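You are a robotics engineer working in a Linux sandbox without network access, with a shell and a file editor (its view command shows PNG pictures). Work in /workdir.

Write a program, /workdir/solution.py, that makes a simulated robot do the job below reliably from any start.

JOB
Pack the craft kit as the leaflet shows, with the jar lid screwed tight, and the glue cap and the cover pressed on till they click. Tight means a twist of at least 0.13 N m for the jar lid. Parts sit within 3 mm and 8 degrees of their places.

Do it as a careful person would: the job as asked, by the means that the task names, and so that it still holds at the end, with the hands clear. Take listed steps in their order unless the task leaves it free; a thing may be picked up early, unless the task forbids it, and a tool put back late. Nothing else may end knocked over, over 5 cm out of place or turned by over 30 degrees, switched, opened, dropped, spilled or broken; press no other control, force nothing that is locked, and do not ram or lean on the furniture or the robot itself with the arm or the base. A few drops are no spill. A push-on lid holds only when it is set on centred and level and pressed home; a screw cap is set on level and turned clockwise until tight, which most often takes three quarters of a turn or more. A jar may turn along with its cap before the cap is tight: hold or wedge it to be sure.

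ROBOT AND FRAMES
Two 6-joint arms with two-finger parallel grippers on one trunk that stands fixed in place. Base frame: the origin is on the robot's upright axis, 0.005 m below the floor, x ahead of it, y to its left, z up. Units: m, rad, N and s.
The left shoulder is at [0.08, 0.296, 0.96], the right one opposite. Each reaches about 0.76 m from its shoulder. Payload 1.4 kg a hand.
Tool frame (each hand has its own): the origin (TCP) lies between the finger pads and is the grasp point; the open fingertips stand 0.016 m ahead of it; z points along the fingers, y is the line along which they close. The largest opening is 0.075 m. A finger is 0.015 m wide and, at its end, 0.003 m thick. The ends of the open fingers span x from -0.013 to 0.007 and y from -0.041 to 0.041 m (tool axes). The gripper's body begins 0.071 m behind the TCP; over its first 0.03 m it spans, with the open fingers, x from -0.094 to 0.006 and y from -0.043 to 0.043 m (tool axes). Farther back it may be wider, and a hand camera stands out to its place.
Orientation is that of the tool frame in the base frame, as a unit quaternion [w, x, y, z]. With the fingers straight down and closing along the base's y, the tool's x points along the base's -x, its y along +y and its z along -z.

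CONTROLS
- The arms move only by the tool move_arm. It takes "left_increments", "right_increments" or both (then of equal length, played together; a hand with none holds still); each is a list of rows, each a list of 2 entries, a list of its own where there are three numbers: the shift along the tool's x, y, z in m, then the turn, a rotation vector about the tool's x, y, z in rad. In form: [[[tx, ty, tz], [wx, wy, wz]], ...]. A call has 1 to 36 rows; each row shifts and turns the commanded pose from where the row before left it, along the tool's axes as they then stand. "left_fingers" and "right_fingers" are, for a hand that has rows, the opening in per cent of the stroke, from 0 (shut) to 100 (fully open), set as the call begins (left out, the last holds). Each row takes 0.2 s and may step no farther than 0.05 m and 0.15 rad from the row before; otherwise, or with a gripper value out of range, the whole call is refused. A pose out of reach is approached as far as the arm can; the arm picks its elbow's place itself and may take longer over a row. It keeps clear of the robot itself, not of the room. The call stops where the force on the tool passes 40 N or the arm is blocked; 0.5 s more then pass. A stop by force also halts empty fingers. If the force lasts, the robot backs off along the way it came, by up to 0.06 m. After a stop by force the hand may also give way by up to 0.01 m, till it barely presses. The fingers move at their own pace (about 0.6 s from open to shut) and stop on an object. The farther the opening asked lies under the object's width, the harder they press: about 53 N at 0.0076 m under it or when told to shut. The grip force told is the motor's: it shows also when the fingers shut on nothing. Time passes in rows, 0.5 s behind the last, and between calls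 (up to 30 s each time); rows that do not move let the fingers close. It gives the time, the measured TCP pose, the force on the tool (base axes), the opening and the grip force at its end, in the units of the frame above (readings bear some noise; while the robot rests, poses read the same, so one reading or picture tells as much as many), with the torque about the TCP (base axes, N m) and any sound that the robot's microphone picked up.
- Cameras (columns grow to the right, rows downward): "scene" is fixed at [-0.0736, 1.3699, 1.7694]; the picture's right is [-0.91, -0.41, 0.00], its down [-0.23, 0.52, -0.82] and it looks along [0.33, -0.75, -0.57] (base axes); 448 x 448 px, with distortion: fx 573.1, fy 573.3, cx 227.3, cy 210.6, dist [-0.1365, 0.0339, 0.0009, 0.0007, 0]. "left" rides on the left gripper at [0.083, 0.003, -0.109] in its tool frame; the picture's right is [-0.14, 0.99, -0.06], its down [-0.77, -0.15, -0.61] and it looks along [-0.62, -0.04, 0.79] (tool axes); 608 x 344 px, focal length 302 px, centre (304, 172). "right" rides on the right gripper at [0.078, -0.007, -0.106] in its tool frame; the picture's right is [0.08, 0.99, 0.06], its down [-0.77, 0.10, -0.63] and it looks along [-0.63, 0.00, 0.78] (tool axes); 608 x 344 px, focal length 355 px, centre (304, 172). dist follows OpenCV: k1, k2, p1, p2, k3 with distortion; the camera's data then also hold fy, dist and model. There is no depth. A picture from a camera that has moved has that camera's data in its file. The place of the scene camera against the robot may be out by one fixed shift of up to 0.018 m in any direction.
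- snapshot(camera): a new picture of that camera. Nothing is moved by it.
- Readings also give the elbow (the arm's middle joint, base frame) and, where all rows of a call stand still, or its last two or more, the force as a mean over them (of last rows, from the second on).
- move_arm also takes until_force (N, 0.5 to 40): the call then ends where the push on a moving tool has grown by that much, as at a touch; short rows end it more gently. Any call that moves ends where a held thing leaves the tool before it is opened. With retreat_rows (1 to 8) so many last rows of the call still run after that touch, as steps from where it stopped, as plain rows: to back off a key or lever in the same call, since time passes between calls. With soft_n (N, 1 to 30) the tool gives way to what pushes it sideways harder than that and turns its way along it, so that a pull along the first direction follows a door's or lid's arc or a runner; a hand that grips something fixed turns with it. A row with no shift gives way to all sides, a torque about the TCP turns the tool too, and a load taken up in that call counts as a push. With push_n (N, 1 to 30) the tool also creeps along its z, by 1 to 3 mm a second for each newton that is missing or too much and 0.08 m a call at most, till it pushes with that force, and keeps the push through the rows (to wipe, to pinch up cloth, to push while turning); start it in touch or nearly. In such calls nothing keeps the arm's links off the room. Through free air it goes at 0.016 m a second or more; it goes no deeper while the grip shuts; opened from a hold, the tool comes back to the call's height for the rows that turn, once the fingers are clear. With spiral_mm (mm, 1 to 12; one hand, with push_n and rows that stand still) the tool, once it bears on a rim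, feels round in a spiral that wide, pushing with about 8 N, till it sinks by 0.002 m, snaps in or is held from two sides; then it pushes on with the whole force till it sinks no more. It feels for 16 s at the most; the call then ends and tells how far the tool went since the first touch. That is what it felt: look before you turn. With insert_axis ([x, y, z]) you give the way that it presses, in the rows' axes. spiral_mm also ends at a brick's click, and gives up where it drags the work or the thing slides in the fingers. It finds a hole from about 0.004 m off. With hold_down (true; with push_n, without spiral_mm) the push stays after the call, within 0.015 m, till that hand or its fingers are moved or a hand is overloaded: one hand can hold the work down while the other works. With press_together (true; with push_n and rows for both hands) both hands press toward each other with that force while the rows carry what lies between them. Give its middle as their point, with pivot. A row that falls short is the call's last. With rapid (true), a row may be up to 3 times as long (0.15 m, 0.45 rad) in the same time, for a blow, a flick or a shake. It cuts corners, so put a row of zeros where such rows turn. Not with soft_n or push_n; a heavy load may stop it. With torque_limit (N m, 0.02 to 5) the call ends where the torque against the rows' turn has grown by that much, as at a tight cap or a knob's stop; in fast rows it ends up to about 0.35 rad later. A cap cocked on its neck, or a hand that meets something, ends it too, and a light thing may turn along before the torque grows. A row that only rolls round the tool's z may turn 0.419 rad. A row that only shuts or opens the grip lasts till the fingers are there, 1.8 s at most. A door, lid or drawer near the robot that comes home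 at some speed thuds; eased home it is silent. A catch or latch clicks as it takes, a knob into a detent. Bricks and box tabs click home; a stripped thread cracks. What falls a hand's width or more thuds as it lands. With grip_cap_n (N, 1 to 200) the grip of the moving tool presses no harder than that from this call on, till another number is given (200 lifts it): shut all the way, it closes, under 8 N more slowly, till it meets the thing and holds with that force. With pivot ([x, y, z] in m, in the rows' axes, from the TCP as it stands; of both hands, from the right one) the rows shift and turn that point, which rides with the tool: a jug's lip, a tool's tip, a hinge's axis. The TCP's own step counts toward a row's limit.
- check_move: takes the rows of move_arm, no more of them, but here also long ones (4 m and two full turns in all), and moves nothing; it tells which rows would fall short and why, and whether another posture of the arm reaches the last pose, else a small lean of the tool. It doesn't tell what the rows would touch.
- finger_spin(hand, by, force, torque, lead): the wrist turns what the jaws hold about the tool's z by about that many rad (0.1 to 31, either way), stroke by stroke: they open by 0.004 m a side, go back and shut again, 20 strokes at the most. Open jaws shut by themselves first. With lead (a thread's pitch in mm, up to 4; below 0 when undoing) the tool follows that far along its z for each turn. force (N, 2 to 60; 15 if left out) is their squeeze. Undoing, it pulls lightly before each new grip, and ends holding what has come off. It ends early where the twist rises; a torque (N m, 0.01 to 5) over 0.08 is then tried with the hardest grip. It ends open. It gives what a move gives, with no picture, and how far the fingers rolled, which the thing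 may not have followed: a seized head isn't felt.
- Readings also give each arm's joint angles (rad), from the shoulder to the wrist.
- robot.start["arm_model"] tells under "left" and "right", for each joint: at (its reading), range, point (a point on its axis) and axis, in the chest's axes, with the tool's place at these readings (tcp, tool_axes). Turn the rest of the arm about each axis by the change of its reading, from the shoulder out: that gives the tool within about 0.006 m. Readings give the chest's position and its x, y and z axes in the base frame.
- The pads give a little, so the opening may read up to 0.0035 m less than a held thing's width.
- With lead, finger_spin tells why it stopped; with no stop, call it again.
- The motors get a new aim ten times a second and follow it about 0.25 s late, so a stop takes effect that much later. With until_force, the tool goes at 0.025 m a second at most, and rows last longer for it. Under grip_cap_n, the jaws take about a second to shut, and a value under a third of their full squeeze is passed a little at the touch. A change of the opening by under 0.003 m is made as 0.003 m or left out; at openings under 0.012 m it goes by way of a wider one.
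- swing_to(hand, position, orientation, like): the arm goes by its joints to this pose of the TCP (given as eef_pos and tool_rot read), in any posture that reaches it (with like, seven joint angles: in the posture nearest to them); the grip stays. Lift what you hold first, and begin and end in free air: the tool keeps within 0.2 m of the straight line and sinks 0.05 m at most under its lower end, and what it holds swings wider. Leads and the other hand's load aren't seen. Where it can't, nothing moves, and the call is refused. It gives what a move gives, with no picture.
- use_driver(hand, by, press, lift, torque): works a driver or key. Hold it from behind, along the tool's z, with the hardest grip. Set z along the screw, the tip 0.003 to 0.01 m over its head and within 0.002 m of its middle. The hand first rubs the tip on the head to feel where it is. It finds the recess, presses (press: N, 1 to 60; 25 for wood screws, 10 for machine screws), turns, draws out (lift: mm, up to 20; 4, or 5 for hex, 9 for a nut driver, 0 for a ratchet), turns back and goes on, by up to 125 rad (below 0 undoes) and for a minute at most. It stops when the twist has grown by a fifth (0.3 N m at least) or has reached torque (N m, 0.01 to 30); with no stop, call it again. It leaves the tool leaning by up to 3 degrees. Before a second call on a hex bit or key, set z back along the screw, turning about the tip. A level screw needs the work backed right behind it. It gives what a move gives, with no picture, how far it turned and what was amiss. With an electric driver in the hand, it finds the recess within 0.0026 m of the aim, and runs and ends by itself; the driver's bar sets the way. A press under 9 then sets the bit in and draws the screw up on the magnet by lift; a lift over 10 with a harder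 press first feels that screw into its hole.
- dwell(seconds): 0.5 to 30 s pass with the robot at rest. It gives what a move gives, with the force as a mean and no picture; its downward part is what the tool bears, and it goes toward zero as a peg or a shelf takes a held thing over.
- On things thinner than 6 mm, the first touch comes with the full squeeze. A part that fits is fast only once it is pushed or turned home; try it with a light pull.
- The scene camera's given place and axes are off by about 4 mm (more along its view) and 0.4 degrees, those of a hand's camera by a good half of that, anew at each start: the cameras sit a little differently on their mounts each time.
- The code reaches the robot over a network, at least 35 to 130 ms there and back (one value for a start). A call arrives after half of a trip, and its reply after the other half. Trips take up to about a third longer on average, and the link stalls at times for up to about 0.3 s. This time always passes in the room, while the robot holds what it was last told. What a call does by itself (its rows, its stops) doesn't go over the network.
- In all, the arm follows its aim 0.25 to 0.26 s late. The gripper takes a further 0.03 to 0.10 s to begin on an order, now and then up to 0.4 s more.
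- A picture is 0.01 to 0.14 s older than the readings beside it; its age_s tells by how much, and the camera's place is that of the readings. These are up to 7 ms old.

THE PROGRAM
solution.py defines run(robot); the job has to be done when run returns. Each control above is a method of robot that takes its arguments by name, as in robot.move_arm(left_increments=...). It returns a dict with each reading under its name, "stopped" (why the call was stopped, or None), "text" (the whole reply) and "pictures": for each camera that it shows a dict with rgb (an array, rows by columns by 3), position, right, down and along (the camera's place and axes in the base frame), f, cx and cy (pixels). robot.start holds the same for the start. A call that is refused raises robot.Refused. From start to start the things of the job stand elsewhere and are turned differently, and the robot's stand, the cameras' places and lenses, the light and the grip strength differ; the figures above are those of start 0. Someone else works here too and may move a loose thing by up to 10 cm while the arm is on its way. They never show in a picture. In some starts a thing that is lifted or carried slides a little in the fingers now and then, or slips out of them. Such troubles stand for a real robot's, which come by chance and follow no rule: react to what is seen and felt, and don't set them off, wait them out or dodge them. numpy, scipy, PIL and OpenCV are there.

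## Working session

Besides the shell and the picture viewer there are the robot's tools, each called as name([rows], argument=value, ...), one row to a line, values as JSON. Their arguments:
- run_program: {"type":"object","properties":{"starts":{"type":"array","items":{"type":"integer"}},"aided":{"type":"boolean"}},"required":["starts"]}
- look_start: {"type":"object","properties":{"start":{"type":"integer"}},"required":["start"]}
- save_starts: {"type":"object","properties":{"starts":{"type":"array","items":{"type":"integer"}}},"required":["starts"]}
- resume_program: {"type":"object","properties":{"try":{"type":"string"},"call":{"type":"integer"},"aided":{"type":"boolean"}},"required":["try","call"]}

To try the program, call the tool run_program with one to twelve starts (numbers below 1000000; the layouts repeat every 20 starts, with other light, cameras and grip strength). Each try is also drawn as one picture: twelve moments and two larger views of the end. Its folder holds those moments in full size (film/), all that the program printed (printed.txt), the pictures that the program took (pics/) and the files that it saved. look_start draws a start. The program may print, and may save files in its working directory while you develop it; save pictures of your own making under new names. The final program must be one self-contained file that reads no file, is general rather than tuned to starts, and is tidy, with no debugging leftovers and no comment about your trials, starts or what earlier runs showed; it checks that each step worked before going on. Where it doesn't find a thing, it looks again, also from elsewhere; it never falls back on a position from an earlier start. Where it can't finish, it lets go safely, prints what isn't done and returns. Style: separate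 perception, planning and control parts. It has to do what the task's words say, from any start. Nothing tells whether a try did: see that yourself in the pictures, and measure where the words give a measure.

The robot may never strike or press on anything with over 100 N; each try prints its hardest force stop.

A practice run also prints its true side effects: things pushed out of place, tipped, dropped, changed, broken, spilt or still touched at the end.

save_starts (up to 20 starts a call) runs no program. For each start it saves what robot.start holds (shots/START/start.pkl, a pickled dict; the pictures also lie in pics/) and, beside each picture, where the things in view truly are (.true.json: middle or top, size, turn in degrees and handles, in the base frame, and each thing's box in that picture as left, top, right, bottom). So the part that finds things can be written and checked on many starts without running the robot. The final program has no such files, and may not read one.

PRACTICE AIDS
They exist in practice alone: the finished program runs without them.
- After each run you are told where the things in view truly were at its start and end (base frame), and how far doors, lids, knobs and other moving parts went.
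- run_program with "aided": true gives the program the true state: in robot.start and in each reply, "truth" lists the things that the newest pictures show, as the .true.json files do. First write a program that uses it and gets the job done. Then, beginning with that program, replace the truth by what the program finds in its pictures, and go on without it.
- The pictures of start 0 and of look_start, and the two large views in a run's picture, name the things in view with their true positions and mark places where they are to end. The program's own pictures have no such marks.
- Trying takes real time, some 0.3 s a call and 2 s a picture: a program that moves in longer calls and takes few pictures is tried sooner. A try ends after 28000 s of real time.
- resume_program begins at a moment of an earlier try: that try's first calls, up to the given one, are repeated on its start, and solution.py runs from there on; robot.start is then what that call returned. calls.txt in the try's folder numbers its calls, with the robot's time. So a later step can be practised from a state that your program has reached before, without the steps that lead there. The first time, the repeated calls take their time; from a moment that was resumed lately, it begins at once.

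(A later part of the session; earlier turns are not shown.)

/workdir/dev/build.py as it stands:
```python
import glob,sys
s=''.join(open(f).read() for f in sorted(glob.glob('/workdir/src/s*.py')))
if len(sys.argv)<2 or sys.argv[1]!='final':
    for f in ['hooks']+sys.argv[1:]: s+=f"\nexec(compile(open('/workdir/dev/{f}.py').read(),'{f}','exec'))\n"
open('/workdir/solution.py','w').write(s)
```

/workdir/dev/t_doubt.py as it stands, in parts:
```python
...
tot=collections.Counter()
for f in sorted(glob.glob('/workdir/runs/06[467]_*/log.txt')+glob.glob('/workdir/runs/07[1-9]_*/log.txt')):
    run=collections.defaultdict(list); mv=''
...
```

```bash
cd /workdir && grep -B2 -E "DOUBT .*(chalk|roll|lid) False" runs/06[467]_*/log.txt runs/071_*/log.txt | sed -E 's/runs\///; s/\/log.txt//; s/ +/ /g; s/yaw.*//' | grep -v "^--" | cut -c1-130; grep -n "def lookouts_on" -A22 src/s5_plan.py
```

```text
064_start280- fit 198 pink chalk q0.83 c0.94 sh1.00 n240 [-0.8 1. 2.3 4.7 2.3 -0. ]
064_start280- fit 198 pink chalk q0.74 c0.95 sh1.00 n236 [ 0.4 0.5 -0. 0. 0. 0.4]
064_start280: DOUBT pink chalk False TRUE [0.2 0. ] z[-0.5 14.5] tilt0 
064_start281- fit 157 sticker roll q0.92 c0.99 sh0.66 n129 [ 0.2 -0.3 3. -1. 0.2 -0. ]
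064_start281- fit 157 sticker roll q0.87 c0.99 sh0.67 n132 [ 0.1 -0.9 0.1 -0. 0. 0. ]
064_start281: DOUBT sticker roll False TRUE [-0.7 -0.5] z[-0.1 18.9] tilt0 
064_start283- fit 63 yellow chalk q0.67 c0.00 sh1.00 n177 [-0. 0.8 -5.7 -5.8 3.6 -2.3]
064_start283- fit 63 yellow chalk q0.39 c0.00 sh1.00 n176 [ 0.7 -2.1 0.1 0. 0. -0.8]
064_start283: DOUBT yellow chalk False TRUE [-30.8 1.1] z[ 0.5 14.5] tilt0 
066_start297- fit 33 sticker roll q0.32 c0.21 sh0.44 n91 [ 2. 0.4 1. -4.4 0.1 0. ]
066_start297- fit 33 sticker roll q0.27 c0.25 sh0.44 n92 [ 1.3 0.4 -0. -0. -0. -0. ]
066_start297: DOUBT sticker roll False TRUE [-331.3 -33.8] z[-16.4 3.6] tilt0 
066_start298- fit 61 grey chalk q0.61 c0.00 sh1.00 n216 [-0.7 0.2 0.6 -1.2 -1.3 -0.5]
066_start298- fit 61 grey chalk q0.60 c0.00 sh1.00 n216 [-1. 0.1 0. -0. -0. -0.3]
066_start298: DOUBT grey chalk False TRUE [-31.7 1. ] z[ 0.2 15.2] tilt0 
066_start298- fit 64 grey chalk q0.63 c0.00 sh1.00 n216 [-0.7 0.3 0.9 -1.5 -3. -0.4]
066_start298- fit 64 grey chalk q0.61 c0.00 sh1.00 n216 [-1. 0.1 0. -0. -0. 0.2]
066_start298: DOUBT grey chalk False TRUE [-31.7 1. ] z[ 0.2 15.2] tilt0 
066_start301- fit 74 pink chalk q0.75 c0.00 sh1.00 n157 [ 1. -0.8 9.2 3.8 1.1 -0.8]
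066_start301- fit 74 pink chalk q0.56 c0.00 sh1.00 n162 [ 0.5 -1.4 0.2 -0. -0. 0.3]
066_start301: DOUBT pink chalk False TRUE [-31.4 0.3] z[ 0.5 14.5] tilt0 
066_start301- fit 170 jar lid q0.76 c0.98 sh1.00 n109 [ -0.8 -0.4 2.8 1. -12.9 -0. ]
066_start301- fit 170 jar lid q0.66 c0.98 sh1.00 n116 [-0.6 -0.4 -0. 0. 0. -0. ]
066_start301: DOUBT jar lid False TRUE [-0.2 0.3] z[ 0.4 11.4] tilt0 
066_start301- fit 176 jar lid q0.75 c0.98 sh1.00 n109 [ -0.3 -1.1 3.2 0.8 -12. -0. ]
066_start301- fit 176 jar lid q0.67 c0.94 sh1.00 n115 [ 0. -1.1 -0. 0. -0. -0. ]
066_start301: DOUBT jar lid False TRUE [-0.3 -0.7] z[ 0.4 10.4] tilt0 
066_start302- fit 46 orange chalk q0.72 c0.00 sh0.52 n88 [ 0.8 0.6 -7.6 1.7 0.4 -0.2]
066_start302- fit 46 orange chalk q0.56 c0.00 sh0.47 n80 [-0.1 -0. 0. -0. -0. -0.3]
066_start302: DOUBT orange chalk False TRUE [-91.2 -61.4] z[-9.5 4.5] tilt0 
066_start303- fit 51 yellow chalk q0.66 c0.00 sh0.93 n164 [ 0.1 1.3 -5.9 -4.9 1.7 -1.1]
066_start303- fit 51 yellow chalk q0.42 c0.00 sh1.00 n166 [ 0.7 -0.5 -0. 0. 0. -0.2]
066_start303: DOUBT yellow chalk False TRUE [-30.5 0.6] z[ 0.5 14.5] tilt0 
066_start308- fit 104 sticker roll q0.77 c0.83 sh1.00 n206 [ 4.2 -1.2 1.4 1.2 1.1 0. ]
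066_start308- fit 104 sticker roll q0.28 c0.74 sh1.00 n205 [-1.1 0.6 -0.2 -0. 0. -0. ]
066_start308: DOUBT sticker roll False TRUE [-1.6 0.7] z[ 0.1 20.1] tilt0 
067_start314- fit 67 grey chalk q0.66 c0.01 sh1.00 n177 [ 0.3 1.1 -3.9 -8.6 2. -1.7]
067_start314- fit 67 grey chalk q0.37 c0.00 sh1.00 n177 [ 1.4 2.4 -0.1 -0. 0. 0.1]
067_start314: DOUBT grey chalk False TRUE [-31.5 0.3] z[ 0.2 15.2] tilt0 
067_start314- fit 71 grey chalk q0.66 c0.01 sh1.00 n177 [ 0.3 0.8 -4.3 -8.8 1.7 -1.5]
067_start314- fit 71 grey chalk q0.31 c0.00 sh1.00 n177 [ 1.2 2.2 -0.1 -0. 0. -0.6]
067_start314: DOUBT grey chalk False TRUE [-31.5 0.3] z[ 0.2 15.2] tilt0 
067_start314- fit 183 grey chalk q0.74 c0.91 sh1.00 n231 [-1.1 0.7 2.3 4.6 2. -0. ]
067_start314- fit 183 grey chalk q0.65 c0.91 sh1.00 n232 [-0. -0.7 0. 0. 0. 0.8]
067_start314: DOUBT grey chalk False TRUE [0.3 0.2] z[ 0.2 15.2] tilt0 
067_start316- fit 166 jar lid q0.72 c0.99 sh1.00 n111 [-0. 0.6 2.3 -8.9 5.6 0. ]
067_start316- fit 166 jar lid q0.65 c0.98 sh1.00 n115 [ 0.1 0.5 0. -0. 0. -0. ]
067_start316: DOUBT jar lid False TRUE [ 0.4 -0.2] z[ 0.6 10.6] tilt0 
071_start341- fit 75 pink chalk q0.78 c0.00 sh1.00 n158 [ 0.3 -0.9 9.3 2.4 0.6 -0.4]
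071_start341- fit 75 pink chalk q0.63 c0.00 sh1.00 n158 [-0.4 -1.6 0.2 -0. 0. 0.3]
071_start341: DOUBT pink chalk False TRUE [-31.5 0.4] z[ 0.5 14.5] tilt0 
193:    def lookouts_on(self, place, count=3):
194-        """Hands and postures from which this place shows well, each from another side."""
195-        calibration, ranked, chosen = self.scene.calibration, [], []
196-        stations = list(itertools.product(np.arange(-0.2, 0.9, 0.2), (0.24, 0.32, 0.4, 0.45),
197-                                          [calibration.table + 0.19], (0, 0.15), np.arange(-1.8, 1.9, 0.45)))
198-        for hand in HANDS:
199-            joints = np.array([posture(hand, *station) for station in stations])
200-            cameras = calibration.tool_at(hand, joints) @ calibration.mounts[hand]
201-            x, y, z = np.einsum("ni,nij->jn", place - cameras[:, :3, 3], cameras[:, :3, :3])
202-            centres, radii = self.space.balls(hand, joints, 0)
203-            behind_fingers = (np.abs(x) < 0.17 * z) & (y > -0.2 * z)
204-            cost = np.hypot(np.arctan2(x, z) / 2, np.arctan2(y, z) + 0.24) + 2 * np.abs(z - 0.3) + 0.2 * behind_fingers
205-            cost += self.space.trespass(centres, radii) + 9 * (self.space.arm_clearance(hand, centres, radii) < 0.02)
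206-            ranked += zip(cost, [hand] * len(cost), joints, cameras[:, :3, 3])
207-        for _, hand, joints, eye in sorted(ranked, key=lambda entry: entry[0]):
208-            if len(chosen) < count and all(norm(eye - other) > 0.08 for *_, other in chosen):
209-                chosen.append((hand, joints, eye))
210-        return [(hand, joints) for hand, joints, _ in chosen]
211-
212-    def opening(self, hold):
213-        return min((hold.width + hold.room) * self.scene.size, FULL_OPENING)
214-
215-    def standoff(self, part, hold, tools):
```

```bash
cd /workdir && python dev/build.py final && cp solution.py dev/final_072.py && python -m py_compile solution.py && awk 'length>120' solution.py | wc -l && grep -nE "open\(|pickle|exec\(|truth|/workdir" solution.py; diff dev/final_068.py solution.py
```

```text
0
379,381c379,381
<              Shape(disc(17), 42).cone(16.1, 4, 16.1, 38, contrast=REDDER).cone(17, 38, 17, 41.6)
<              .loops(disc(17), 0.1, 41.8).loops(disc(16.1), 4.2, contrast=REDDER)
<              .loops(disc(17), 37.9, contrast=LESS_RED).loops(disc(5), 41.6, contrast=DARKER),
---
>              Shape(disc(17), 42).cone(16.5, 4, 16.5, 41, contrast=REDDER).cone(17, 38, 17, 42, opaque=False)
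>              .loops(disc(17), 0, 42).loops(disc(16.5), 4.5, contrast=REDDER)
>              .loops(disc(17), 37.9, contrast=LESS_RED).loops(disc(4.6), 41, contrast=DARKER),
1937,1938c1937,1938
<         """Makes sure that these parts sit in their seats."""
<         scene, doubts = self.scene, dict.fromkeys(parts, 0)
---
>         """Makes sure that these parts sit in their seats. A cap or lid that does vouches for what is under it."""
>         scene, doubts, sure = self.scene, dict.fromkeys(parts, 0), set()
1942,1943c1942,1943
<             for part in list(doubts) if base is not None else ():
<                 verdict = scene.observe_seated(view, part, base)
---
>             for part in parts if base is not None else ():
>                 verdict = part in sure or scene.observe_seated(view, part, base)
1946,1947c1946,1947
<                     del doubts[part]
<             if not doubts:
---
>                     sure |= {part, CARRIER.get(part, part)}
>             if sure.issuperset(parts):
1949c1949
<         wrong = [part for part, count in doubts.items() if count > 1]
---
>         wrong = [part for part in parts if part not in sure and doubts[part] > 1]
2157c2157
<         hover, stages = entry + 0.003, (entry - 0.003, rest) if part is SPOOL else (rest,)
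---
>         hover, stages = entry + 0.003, (entry - 0.006, rest) if part is SPOOL else (rest,)
```

run_program(starts=[381,382,383,384,385,386,387,388,389,390])

```text
start 381: the program ran to its end; ended at 1050 s after 690 calls; force stops 0; side effects: none; picture: runs/072_start381/film.png
truly, at the start (base frame, m): kit base middle [0.67, 0.087, 0.75], turned 104.0 degrees; chalk pastel middle [0.457, 0.024, 0.737], turned -156.0 degrees; chalk pastel middle [0.414, -0.068, 0.737], turned -64.0 degrees; chalk pastel middle [0.431, 0.273, 0.737], turned 19.0 degrees; chalk pastel middle [0.641, 0.495, 0.737], turned 26.0 degrees; glue bottle middle [0.595, 0.357, 0.759], turned -99.0 degrees; glitter jar middle [0.58, 0.266, 0.751], turned 36.0 degrees; yarn spool middle [0.401, 0.384, 0.75], turned -160.0 degrees; sticker roll middle [0.504, 0.316, 0.74], turned 36.0 degrees; stamp block middle [0.457, 0.208, 0.743], turned 38.0 degrees; bottle cap middle [0.442, 0.106, 0.74], turned -85.0 degrees; jar lid middle [0.383, -0.127, 0.736], turned -29.0 degrees; kit cover middle [0.582, -0.214, 0.778], turned 106.0 degrees
truly, at the end (base frame, m): kit base middle [0.444, 0.041, 0.75], turned 81.0 degrees; chalk pastel middle [0.455, -0.048, 0.747], turned 81.0 degrees; chalk pastel middle [0.46, -0.017, 0.747], turned -99.0 degrees; chalk pastel middle [0.465, 0.013, 0.747], turned 81.0 degrees; chalk pastel middle [0.469, 0.044, 0.747], turned -99.0 degrees; glue bottle middle [0.395, -0.032, 0.768], turned -140.0 degrees; glitter jar middle [0.404, 0.027, 0.76], turned 83.0 degrees; yarn spool middle [0.412, 0.085, 0.766], turned 147.0 degrees; sticker roll middle [0.457, 0.119, 0.756], turned 9.0 degrees; stamp block middle [0.488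, 0.077, 0.753], turned -9.0 degrees; bottle cap middle [0.395, -0.032, 0.792], turned -97.0 degrees; jar lid middle [0.404, 0.027, 0.778], turned 2.0 degrees; kit cover middle [0.444, 0.041, 0.783], turned 81.0 degrees
the arm doesn't reach
the jar lid doesn't go in
The kit is packed.

start 382: the program ran to its end; ended at 1257 s after 820 calls; force stops 0; side effects: none; picture: runs/072_start382/film.png
truly, at the start (base frame, m): kit base middle [0.583, -0.236, 0.753], turned -96.0 degrees; chalk pastel middle [0.593, 0.182, 0.741], turned 132.0 degrees; chalk pastel middle [0.376, -0.089, 0.741], turned 176.0 degrees; chalk pastel middle [0.589, 0.271, 0.741], turned -14.0 degrees; chalk pastel middle [0.503, -0.015, 0.741], turned -39.0 degrees; glue bottle middle [0.431, -0.175, 0.762], turned -92.0 degrees; glitter jar middle [0.491, 0.155, 0.754], turned 180.0 degrees; yarn spool middle [0.392, -0.269, 0.754], turned 132.0 degrees; sticker roll middle [0.714, -0.361, 0.743], turned -72.0 degrees; stamp block middle [0.472, 0.047, 0.746], turned 129.0 degrees; bottle cap middle [0.68, -0.081, 0.743], turned 85.0 degrees; jar lid middle [0.415, -0.388, 0.739], turned 176.0 degrees; kit cover middle [0.477, -0.506, 0.782], turned -12.0 degrees; venus ball middle [0.533, 0.451, 0.759], turned -104.0 degrees; neptune ball middle [0.509, 0.583, 0.762], turned -127.0 degrees; saturn ball middle [0.594, 0.457, 0.763], turned -97.0 degrees
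truly, at the end (base frame, m): kit base middle [0.44, -0.3, 0.753], turned -96.0 degrees; chalk pastel middle [0.423, -0.211, 0.75], turned 84.0 degrees; chalk pastel middle [0.42, -0.242, 0.75], turned 84.0 degrees; chalk pastel middle [0.417, -0.273, 0.75], turned -96.0 degrees; chalk pastel middle [0.415, -0.304, 0.75], turned -96.0 degrees; glue bottle middle [0.485, -0.223, 0.772], turned -100.0 degrees; glitter jar middle [0.48, -0.283, 0.764], turned 70.0 degrees; yarn spool middle [0.475, -0.342, 0.77], turned 116.0 degrees; sticker roll middle [0.432, -0.379, 0.759], turned -151.0 degrees; stamp block middle [0.399, -0.338, 0.756], turned -6.0 degrees; bottle cap middle [0.485, -0.223, 0.796], turned 84.0 degrees; jar lid middle [0.48, -0.283, 0.782], turned 175.0 degrees; kit cover middle [0.44, -0.3, 0.787], turned 85.0 degrees; venus ball middle [0.533, 0.451, 0.759], turned -104.0 degrees
the jar lid has slipped out
stopped in row 6 (right hand): the held thing left the tool; the commanded pose is now the measured one
the jar lid isn't where it was
the orange chalk isn't where it was
the lying jar lid has moved
the lying jar lid isn't where it was
the jar lid isn't where it was
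The kit is packed.

start 383: the program ran to its end; ended at 885 s after 562 calls; force stops 0; side effects: none; picture: runs/072_start383/film.png
truly, at the start (base frame, m): kit base middle [0.554, -0.046, 0.751], turned -105.0 degrees; chalk pastel middle [0.544, 0.186, 0.738], turned -51.0 degrees; chalk pastel middle [0.772, 0.232, 0.738], turned 174.0 degrees; chalk pastel middle [0.36, 0.039, 0.738], turned 139.0 degrees; chalk pastel middle [0.415, -0.063, 0.738], turned 1.0 degrees; glue bottle middle [0.466, 0.218, 0.76], turned 70.0 degrees; glitter jar middle [0.389, 0.314, 0.752], turned -26.0 degrees; yarn spool middle [0.455, 0.042, 0.751], turned -99.0 degrees; sticker roll middle [0.384, 0.173, 0.741], turned -115.0 degrees; stamp block middle [0.602, 0.125, 0.744], turned -82.0 degrees; bottle cap middle [0.413, -0.215, 0.741], turned 177.0 degrees; jar lid middle [0.572, 0.293, 0.736], turned 102.0 degrees; kit cover middle [0.548, -0.411, 0.779], turned -13.0 degrees
truly, at the end (base frame, m): kit base middle [0.371, 0.016, 0.751], turned -93.0 degrees; chalk pastel middle [0.352, 0.104, 0.748], turned -93.0 degrees; chalk pastel middle [0.35, 0.072, 0.748], turned -93.0 degrees; chalk pastel middle [0.348, 0.041, 0.748], turned -93.0 degrees; chalk pastel middle [0.347, 0.01, 0.748], turned -93.0 degrees; glue bottle middle [0.413, 0.094, 0.769], turned 45.0 degrees; glitter jar middle [0.409, 0.035, 0.761], turned -69.0 degrees; yarn spool middle [0.407, -0.024, 0.767], turned -116.0 degrees; sticker roll middle [0.365, -0.063, 0.757], turned 172.0 degrees; stamp block middle [0.331, -0.025, 0.753], turned 177.0 degrees; bottle cap middle [0.413, 0.094, 0.793], turned -38.0 degrees; jar lid middle [0.409, 0.035, 0.779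], turned -42.0 degrees; kit cover middle [0.371, 0.016, 0.784], turned 87.0 degrees
the jar lid has moved
the jar lid has moved
The kit is packed.

start 384: the program ran to its end; ended at 827 s after 524 calls; force stops 0; side effects: none; picture: runs/072_start384/film.png
truly, at the start (base frame, m): kit base middle [0.612, 0.111, 0.765], turned 10.0 degrees; chalk pastel middle [0.658, 0.359, 0.753], turned -168.0 degrees; chalk pastel middle [0.521, 0.261, 0.753], turned 99.0 degrees; chalk pastel middle [0.431, 0.079, 0.753], turned -91.0 degrees; chalk pastel middle [0.395, 0.152, 0.753], turned 123.0 degrees; glue bottle middle [0.597, 0.229, 0.774], turned -161.0 degrees; glitter jar middle [0.436, 0.26, 0.766], turned -138.0 degrees; yarn spool middle [0.56, -0.446, 0.766], turned -168.0 degrees; sticker roll middle [0.414, -0.141, 0.755], turned 144.0 degrees; stamp block middle [0.465, 0.362, 0.759], turned -171.0 degrees; bottle cap middle [0.446, 0.181, 0.755], turned -48.0 degrees; jar lid middle [0.512, -0.159, 0.751], turned 85.0 degrees; kit cover middle [0.631, -0.258, 0.794], turned -62.0 degrees; venus ball middle [0.456, 0.593, 0.771], turned -99.0 degrees; saturn ball middle [0.537, 0.561, 0.775], turned -88.0 degrees
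truly, at the end (base frame, m): kit base middle [0.436, 0.027, 0.765], turned -3.0 degrees; chalk pastel middle [0.349, 0.007, 0.763], turned -3.0 degrees; chalk pastel middle [0.38, 0.006, 0.763], turned -3.0 degrees; chalk pastel middle [0.411, 0.005, 0.763], turned 177.0 degrees; chalk pastel middle [0.443, 0.003, 0.763], turned -3.0 degrees; glue bottle middle [0.358, 0.07, 0.784], turned 174.0 degrees; glitter jar middle [0.417, 0.066, 0.776], turned 100.0 degrees; yarn spool middle [0.476, 0.064, 0.782], turned -134.0 degrees; sticker roll middle [0.515, 0.022, 0.772], turned 172.0 degrees; stamp block middle [0.478, -0.012, 0.768], turned 177.0 degrees; bottle cap middle [0.358, 0.07, 0.808], turned -70.0 degrees; jar lid middle [0.417, 0.066, 0.794], turned -6.0 degrees; kit cover middle [0.436, 0.027, 0.799], turned -3.0 degrees
The kit is packed.

start 385: the program ran to its end; ended at 1093 s after 693 calls; force stops 0; side effects: none; picture: runs/072_start385/film.png
truly, at the start (base frame, m): kit base middle [0.503, -0.013, 0.752], turned -167.0 degrees; chalk pastel middle [0.327, 0.002, 0.74], turned 116.0 degrees; chalk pastel middle [0.429, -0.195, 0.74], turned -124.0 degrees; chalk pastel middle [0.343, 0.072, 0.74], turned -122.0 degrees; chalk pastel middle [0.299, 0.201, 0.74], turned 121.0 degrees; glue bottle middle [0.387, 0.363, 0.761], turned 113.0 degrees; glitter jar middle [0.646, -0.13, 0.753], turned 131.0 degrees; yarn spool middle [0.627, 0.141, 0.752], turned 134.0 degrees; sticker roll middle [0.533, 0.372, 0.742], turned -45.0 degrees; stamp block middle [0.422, 0.1, 0.745], turned 132.0 degrees; bottle cap middle [0.531, -0.225, 0.742], turned -46.0 degrees; jar lid middle [0.497, -0.134, 0.738], turned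 -4.0 degrees; kit cover middle [0.602, -0.323, 0.781], turned -137.0 degrees
truly, at the end (base frame, m): kit base middle [0.439, -0.078, 0.752], turned 141.0 degrees; chalk pastel middle [0.522, -0.114, 0.749], turned 141.0 degrees; chalk pastel middle [0.497, -0.094, 0.749], turned -39.0 degrees; chalk pastel middle [0.473, -0.074, 0.749], turned -39.0 degrees; chalk pastel middle [0.448, -0.054, 0.749], turned 141.0 degrees; glue bottle middle [0.477, -0.159, 0.771], turned 36.0 degrees; glitter jar middle [0.43, -0.121, 0.763], turned 127.0 degrees; yarn spool middle [0.384, -0.084, 0.769], turned 73.0 degrees; sticker roll middle [0.377, -0.027, 0.758], turned -98.0 degrees; stamp block middle [0.428, -0.021, 0.755], turned 141.0 degrees; bottle cap middle [0.477, -0.159, 0.795], turned -127.0 degrees; jar lid middle [0.43, -0.121, 0.781], turned 116.0 degrees; kit cover middle [0.439, -0.078, 0.786], turned 141.0 degrees
the glitter jar has slipped out
stopped in row 7 (right hand): the held thing left the tool; the commanded pose is now the measured one
the lying glitter jar isn't where it was
the lying glitter jar has moved
The kit is packed.

start 386: the program ran to its end; ended at 753 s after 474 calls; force stops 0; side effects: none; picture: runs/072_start386/film.png
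truly, at the start (base frame, m): kit base middle [0.497, 0.026, 0.767], turned -136.0 degrees; chalk pastel middle [0.522, 0.196, 0.755], turned 6.0 degrees; chalk pastel middle [0.388, 0.413, 0.755], turned -123.0 degrees; chalk pastel middle [0.361, 0.239, 0.755], turned 172.0 degrees; chalk pastel middle [0.287, -0.067, 0.755], turned -83.0 degrees; glue bottle middle [0.362, -0.269, 0.776], turned 129.0 degrees; glitter jar middle [0.347, 0.14, 0.768], turned -109.0 degrees; yarn spool middle [0.608, 0.163, 0.768], turned 56.0 degrees; sticker roll middle [0.406, -0.213, 0.757], turned -19.0 degrees; stamp block middle [0.591, 0.311, 0.761], turned -56.0 degrees; bottle cap middle [0.46, 0.188, 0.757], turned -178.0 degrees; jar lid middle [0.267, 0.385, 0.753], turned 83.0 degrees; kit cover middle [0.564, -0.295, 0.795], turned 141.0 degrees
truly, at the end (base frame, m): kit base middle [0.377, -0.033, 0.767], turned -125.0 degrees; chalk pastel middle [0.406, 0.051, 0.764], turned 56.0 degrees; chalk pastel middle [0.388, 0.026, 0.764], turned -124.0 degrees; chalk pastel middle [0.371, 0.0, 0.764], turned -124.0 degrees; chalk pastel middle [0.353, -0.025, 0.764], turned -124.0 degrees; glue bottle middle [0.453, 0.01, 0.785], turned 157.0 degrees; glitter jar middle [0.419, -0.037, 0.777], turned 169.0 degrees; yarn spool middle [0.387, -0.085, 0.783], turned -4.0 degrees; sticker roll middle [0.332, -0.096, 0.773], turned 51.0 degrees; stamp block middle [0.323, -0.047, 0.77], turned -125.0 degrees; bottle cap middle [0.453, 0.01, 0.809], turned 163.0 degrees; jar lid middle [0.419, -0.037, 0.795], turned -136.0 degrees; kit cover middle [0.377, -0.033, 0.8], turned -125.0 degrees
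The kit is packed.

start 387: the program ran to its end; ended at 848 s after 534 calls; force stops 0; side effects: none; picture: runs/072_start387/film.png
truly, at the start (base frame, m): kit base middle [0.481, 0.108, 0.753], turned 118.0 degrees; chalk pastel middle [0.421, 0.299, 0.741], turned 169.0 degrees; chalk pastel middle [0.624, 0.021, 0.741], turned -36.0 degrees; chalk pastel middle [0.233, 0.213, 0.741], turned -49.0 degrees; chalk pastel middle [0.33, 0.29, 0.741], turned 49.0 degrees; glue bottle middle [0.404, -0.096, 0.763], turned -102.0 degrees; glitter jar middle [0.303, 0.053, 0.754], turned -116.0 degrees; yarn spool middle [0.291, 0.179, 0.754], turned -110.0 degrees; stamp block middle [0.558, 0.255, 0.747], turned -150.0 degrees; bottle cap middle [0.534, -0.111, 0.743], turned -7.0 degrees; jar lid middle [0.654, -0.097, 0.739], turned -171.0 degrees; kit cover middle [0.767, -0.322, 0.783], turned 121.0 degrees
truly, at the end (base frame, m): kit base middle [0.419, 0.056, 0.753], turned 91.0 degrees; chalk pastel middle [0.445, -0.032, 0.751], turned 91.0 degrees; chalk pastel middle [0.445, 0.0, 0.751], turned -89.0 degrees; chalk pastel middle [0.444, 0.032, 0.751], turned -89.0 degrees; chalk pastel middle [0.443, 0.064, 0.751], turned 91.0 degrees; glue bottle middle [0.381, -0.027, 0.772], turned -94.0 degrees; glitter jar middle [0.381, 0.034, 0.764], turned -145.0 degrees; yarn spool middle [0.379, 0.094, 0.771], turned -111.0 degrees; sticker roll middle [0.419, 0.138, 0.76], turned -109.0 degrees; stamp block middle [0.457, 0.101, 0.756], turned -179.0 degrees; bottle cap middle [0.381, -0.027, 0.797], turned 4.0 degrees; jar lid middle [0.381, 0.034, 0.783], turned -39.0 degrees; kit cover middle [0.419, 0.056, 0.788],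 turned 91.0 degrees
the cover isn't where it was
The kit is packed.

start 388: the program ran to its end; ended at 902 s after 600 calls; force stops 0; side effects: none; picture: runs/072_start388/film.png
truly, at the start (base frame, m): kit base middle [0.503, -0.023, 0.757], turned 168.0 degrees; chalk pastel middle [0.306, 0.157, 0.744], turned -162.0 degrees; chalk pastel middle [0.567, 0.191, 0.744], turned -142.0 degrees; chalk pastel middle [0.407, -0.262, 0.744], turned -117.0 degrees; chalk pastel middle [0.468, 0.386, 0.744], turned -4.0 degrees; glue bottle middle [0.479, 0.139, 0.767], turned -164.0 degrees; glitter jar middle [0.319, -0.105, 0.758], turned -11.0 degrees; yarn spool middle [0.572, 0.082, 0.758], turned 97.0 degrees; sticker roll middle [0.668, 0.281, 0.747], turned 55.0 degrees; stamp block middle [0.309, 0.048, 0.75], turned -71.0 degrees; bottle cap middle [0.4, -0.306, 0.747], turned -30.0 degrees; jar lid middle [0.632, 0.2, 0.742], turned -96.0 degrees; kit cover middle [0.596, -0.358, 0.788], turned 131.0 degrees; venus ball middle [0.395, 0.639, 0.762], turned -116.0 degrees; saturn ball middle [0.459, 0.648, 0.766], turned -122.0 degrees; jupiter ball middle [0.551, 0.619, 0.771], turned -88.0 degrees
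truly, at the end (base frame, m): kit base middle [0.422, 0.005, 0.757], turned 157.0 degrees; chalk pastel middle [0.516, -0.008, 0.754], turned 157.0 degrees; chalk pastel middle [0.486, 0.005, 0.754], turned 157.0 degrees; chalk pastel middle [0.455, 0.018, 0.754], turned -23.0 degrees; chalk pastel middle [0.425, 0.031, 0.754], turned 157.0 degrees; glue bottle middle [0.484, -0.065, 0.777], turned -179.0 degrees; glitter jar middle [0.427, -0.041, 0.768], turned -30.0 degrees; yarn spool middle [0.37, -0.017, 0.775], turned 76.0 degrees; sticker roll middle [0.346, 0.04, 0.764], turned 14.0 degrees; stamp block middle [0.396, 0.059, 0.76], turned -23.0 degrees; bottle cap middle [0.484, -0.065, 0.802], turned -13.0 degrees; jar lid middle [0.427, -0.041, 0.787], turned 48.0 degrees; kit cover middle [0.422, 0.005, 0.793], turned 157.0 degrees
the grey chalk doesn't go in
The kit is packed.

start 389: the program ran to its end; ended at 956 s after 590 calls; force stops 0; side effects: none; picture: runs/072_start389/film.png
truly, at the start (base frame, m): kit base middle [0.566, 0.092, 0.755], turned -93.0 degrees; chalk pastel middle [0.46, -0.1, 0.742], turned -180.0 degrees; chalk pastel middle [0.509, 0.262, 0.742], turned 179.0 degrees; chalk pastel middle [0.35, -0.044, 0.742], turned -72.0 degrees; chalk pastel middle [0.703, 0.172, 0.742], turned -157.0 degrees; glue bottle middle [0.458, 0.108, 0.764], turned -84.0 degrees; glitter jar middle [0.475, 0.315, 0.756], turned 70.0 degrees; yarn spool middle [0.452, 0.198, 0.755], turned -25.0 degrees; sticker roll middle [0.692, 0.349, 0.745], turned 176.0 degrees; stamp block middle [0.437, -0.017, 0.748], turned 172.0 degrees; bottle cap middle [0.371, 0.459, 0.745], turned 105.0 degrees; jar lid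 middle [0.593, 0.482, 0.74], turned -100.0 degrees; kit cover middle [0.605, -0.267, 0.785], turned 137.0 degrees; venus ball middle [0.376, 0.731, 0.76], turned -51.0 degrees; saturn ball middle [0.435, 0.71, 0.764], turned -67.0 degrees; neptune ball middle [0.343, 0.783, 0.763], turned -48.0 degrees
truly, at the end (base frame, m): kit base middle [0.382, 0.059, 0.755], turned -92.0 degrees; chalk pastel middle [0.361, 0.15, 0.752], turned -92.0 degrees; chalk pastel middle [0.36, 0.117, 0.752], turned 88.0 degrees; chalk pastel middle [0.358, 0.085, 0.752], turned -92.0 degrees; chalk pastel middle [0.357, 0.053, 0.752], turned 88.0 degrees; glue bottle middle [0.425, 0.14, 0.774], turned -80.0 degrees; glitter jar middle [0.423, 0.079, 0.766], turned 39.0 degrees; yarn spool middle [0.42, 0.019, 0.772], turned -6.0 degrees; sticker roll middle [0.378, -0.022, 0.761], turned 88.0 degrees; stamp block middle [0.342, 0.016, 0.758], turned 88.0 degrees; bottle cap middle [0.425, 0.14, 0.799], turned 96.0 degrees; jar lid middle [0.423, 0.079, 0.785], turned 135.0 degrees; kit cover middle [0.382, 0.059, 0.79], turned -92.0 degrees
The kit is packed.

start 390: the program ran to its end; ended at 842 s after 568 calls; force stops 0; side effects: none; picture: runs/072_start390/film.png
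truly, at the start (base frame, m): kit base middle [0.517, -0.05, 0.762], turned -91.0 degrees; chalk pastel middle [0.369, -0.134, 0.75], turned 132.0 degrees; chalk pastel middle [0.333, -0.265, 0.75], turned -46.0 degrees; chalk pastel middle [0.486, 0.182, 0.75], turned 173.0 degrees; chalk pastel middle [0.635, -0.148, 0.75], turned -28.0 degrees; glue bottle middle [0.386, -0.432, 0.772], turned 36.0 degrees; glitter jar middle [0.646, -0.056, 0.763], turned -103.0 degrees; yarn spool middle [0.406, 0.261, 0.763], turned -49.0 degrees; sticker roll middle [0.357, -0.062, 0.752], turned 43.0 degrees; stamp block middle [0.417, 0.079, 0.756], turned 46.0 degrees; bottle cap middle [0.431, -0.273, 0.752], turned 143.0 degrees; jar lid middle [0.343, 0.035, 0.748], turned 124.0 degrees; kit cover middle [0.623, -0.411, 0.792], turned -122.0 degrees
truly, at the end (base frame, m): kit base middle [0.451, -0.25, 0.762], turned -104.0 degrees; chalk pastel middle [0.449, -0.158, 0.759], turned 76.0 degrees; chalk pastel middle [0.441, -0.189, 0.759], turned -104.0 degrees; chalk pastel middle [0.434, -0.22, 0.759], turned 76.0 degrees; chalk pastel middle [0.426, -0.251, 0.759], turned -104.0 degrees; glue bottle middle [0.509, -0.18, 0.781], turned 35.0 degrees; glitter jar middle [0.494, -0.238, 0.773], turned -175.0 degrees; yarn spool middle [0.48, -0.296, 0.779], turned -94.0 degrees; sticker roll middle [0.431, -0.327, 0.769], turned -92.0 degrees; stamp block middle [0.404, -0.283, 0.765], turned -14.0 degrees; bottle cap middle [0.509, -0.18, 0.806], turned 110.0 degrees; jar lid middle [0.494, -0.238, 0.792], turned -159.0 degrees; kit cover middle [0.451, -0.25, 0.797], turned 76.0 degrees; venus ball middle [0.453, 0.546, 0.768], turned -85.0 degrees
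The kit is packed.
```

```bash
cd /workdir && cat dev/endcheck.py && for s in 381 382 383 384 385 386 387 388 389 390; do echo "$s: $(grep -oiE 'heard[^|]*' runs/072_start$s/calls.txt | cut -c1-40 | sort | uniq -c | tr '\n' ';')"; done; head -3 runs/072_start381/calls.txt | cut -c1-200; ls runs/072_start381/pics | head -3; ls runs/072_start381/pics | wc -l
```

```text
# rows: start, base(x y z yaw), 4 chalks (x y z yaw), bottle, jar, spool, roll (x y z), stamp (x y z yaw), cap, lid (x y z), cover (x y z yaw)
import sys,numpy as np
SEAT=[(-92,-26,-3),(-59,-26,-3),(-26,-26,-3),(7,-26,-3),(-85,40,19.5),(-22,40,11),(40,41,17.5),(84,-1,6.5),(45,-40,3),(-85,40,45),(-22,40,30),(0,0,35.5)]
PER=[180]*4+[0]*4+[90,0,0,180]
for line in sys.stdin:
    v=list(map(float,line.split()))
    if not v: continue
    s,b,v=int(v[0]),np.array(v[1:5]),v[5:]
    a=np.radians(b[3]); R=np.array([[np.cos(a),-np.sin(a),0],[np.sin(a),np.cos(a),0],[0,0,1]])
    P,Y=[],[]
    for per in PER:
        P.append((np.array(v[:3])-b[:3])@R)
        if per: Y.append(abs((v[3]-b[3]+per/2)%per-per/2))
        v=v[3+bool(per):]
    P,S=np.array(P),np.array(SEAT,float); k=(P*S).sum()/(S*S).sum()
    print(s,'size %.3f'%k,'worst offset %.1f mm'%np.linalg.norm(P-k*S,axis=1).max(),'worst turn',max(Y))
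381: 
382: 
383: 
384: 
385: 
386: 
387: 
388: 
389: 
390: 
1 0.1 s snapshot
2 2.1 s move_arm
3 2.1 s snapshot
000_left.json
000_left.png
000_right.json
444
```

View /workdir/runs/072_start385/film.png

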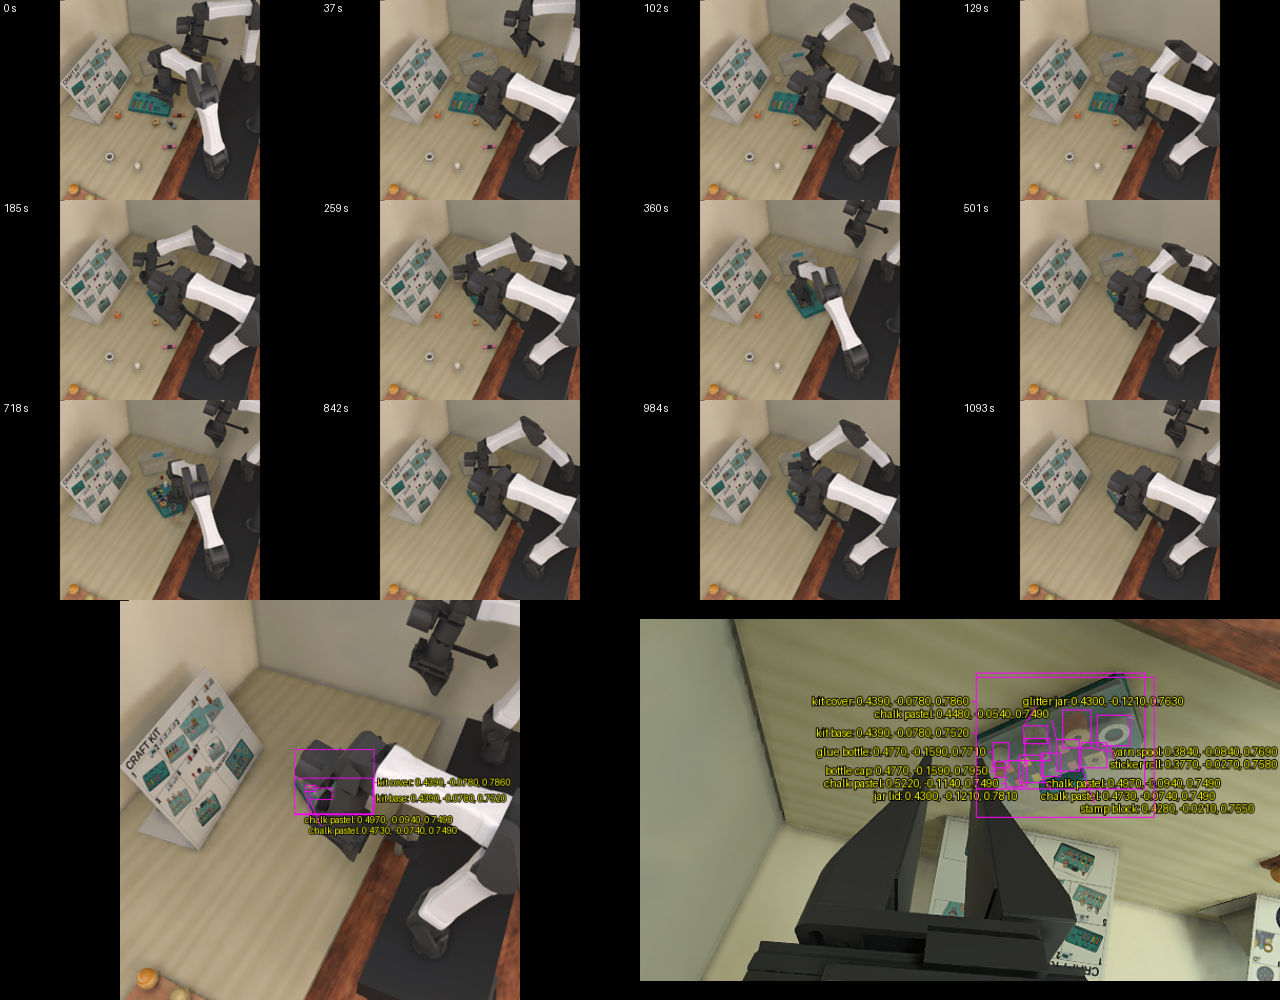

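```bash
cd /workdir && python dev/endcheck.py <<'EOF'
381 444 41 750 81 455 -48 747 81 460 -17 747 -99 465 13 747 81 469 44 747 -99 395 -32 768 404 27 760 412 85 766 457 119 756 488 77 753 -9 395 -32 792 404 27 778 444 41 783 81
382 440 -300 753 -96 423 -211 750 84 420 -242 750 84 417 -273 750 -96 415 -304 750 -96 485 -223 772 480 -283 764 475 -342 770 432 -379 759 399 -338 756 -6 485 -223 796 480 -283 782 440 -300 787 85
383 371 16 751 -93 352 104 748 -93 350 72 748 -93 348 41 748 -93 347 10 748 -93 413 94 769 409 35 761 407 -24 767 365 -63 757 331 -25 753 177 413 94 793 409 35 779 371 16 784 87
384 436 27 765 -3 349 7 763 -3 380 6 763 -3 411 5 763 177 443 3 763 -3 358 70 784 417 66 776 476 64 782 515 22 772 478 -12 768 177 358 70 808 417 66 794 436 27 799 -3
385 439 -78 752 141 522 -114 749 141 497 -94 749 -39 473 -74 749 -39 448 -54 749 141 477 -159 771 430 -121 763 384 -84 769 377 -27 758 428 -21 755 141 477 -159 795 430 -121 781 439 -78 786 141
386 377 -33 767 -125 406 51 764 56 388 26 764 -124 371 0 764 -124 353 -25 764 -124 453 10 785 419 -37 777 387 -85 783 332 -96 773 323 -47 770 -125 453 10 809 419 -37 795 377 -33 800 -125
387 419 56 753 91 445 -32 751 91 445 0 751 -89 444 32 751 -89 443 64 751 91 381 -27 772 381 34 764 379 94 771 419 138 760 457 101 756 -179 381 -27 797 381 34 783 419 56 788 91
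388 422 5 757 157 516 -8 754 157 486 5 754 157 455 18 754 -23 425 31 754 157 484 -65 777 427 -41 768 370 -17 775 346 40 764 396 59 760 -23 484 -65 802 427 -41 787 422 5 793 157
389 382 59 755 -92 361 150 752 -92 360 117 752 88 358 85 752 -92 357 53 752 88 425 140 774 423 79 766 420 19 772 378 -22 761 342 16 758 88 425 140 799 423 79 785 382 59 790 -92
390 451 -250 762 -104 449 -158 759 76 441 -189 759 -104 434 -220 759 76 426 -251 759 -104 509 -180 781 494 -238 773 480 -296 779 431 -327 769 404 -283 765 -14 509 -180 806 494 -238 792 451 -250 797 76
EOF
cmp solution.py dev/final_072.py && echo same
```

```text
381 size 0.937 worst offset 1.0 mm worst turn 0.0
382 size 0.949 worst offset 1.6 mm worst turn 1.0
383 size 0.939 worst offset 1.2 mm worst turn 0.0
384 size 0.944 worst offset 2.1 mm worst turn 0.0
385 size 0.953 worst offset 1.7 mm worst turn 0.0
386 size 0.928 worst offset 1.2 mm worst turn 1.0
387 size 0.969 worst offset 1.6 mm worst turn 0.0
388 size 0.996 worst offset 1.6 mm worst turn 0.0
389 size 0.975 worst offset 1.5 mm worst turn 0.0
390 size 0.963 worst offset 1.5 mm worst turn 0.0
same
```

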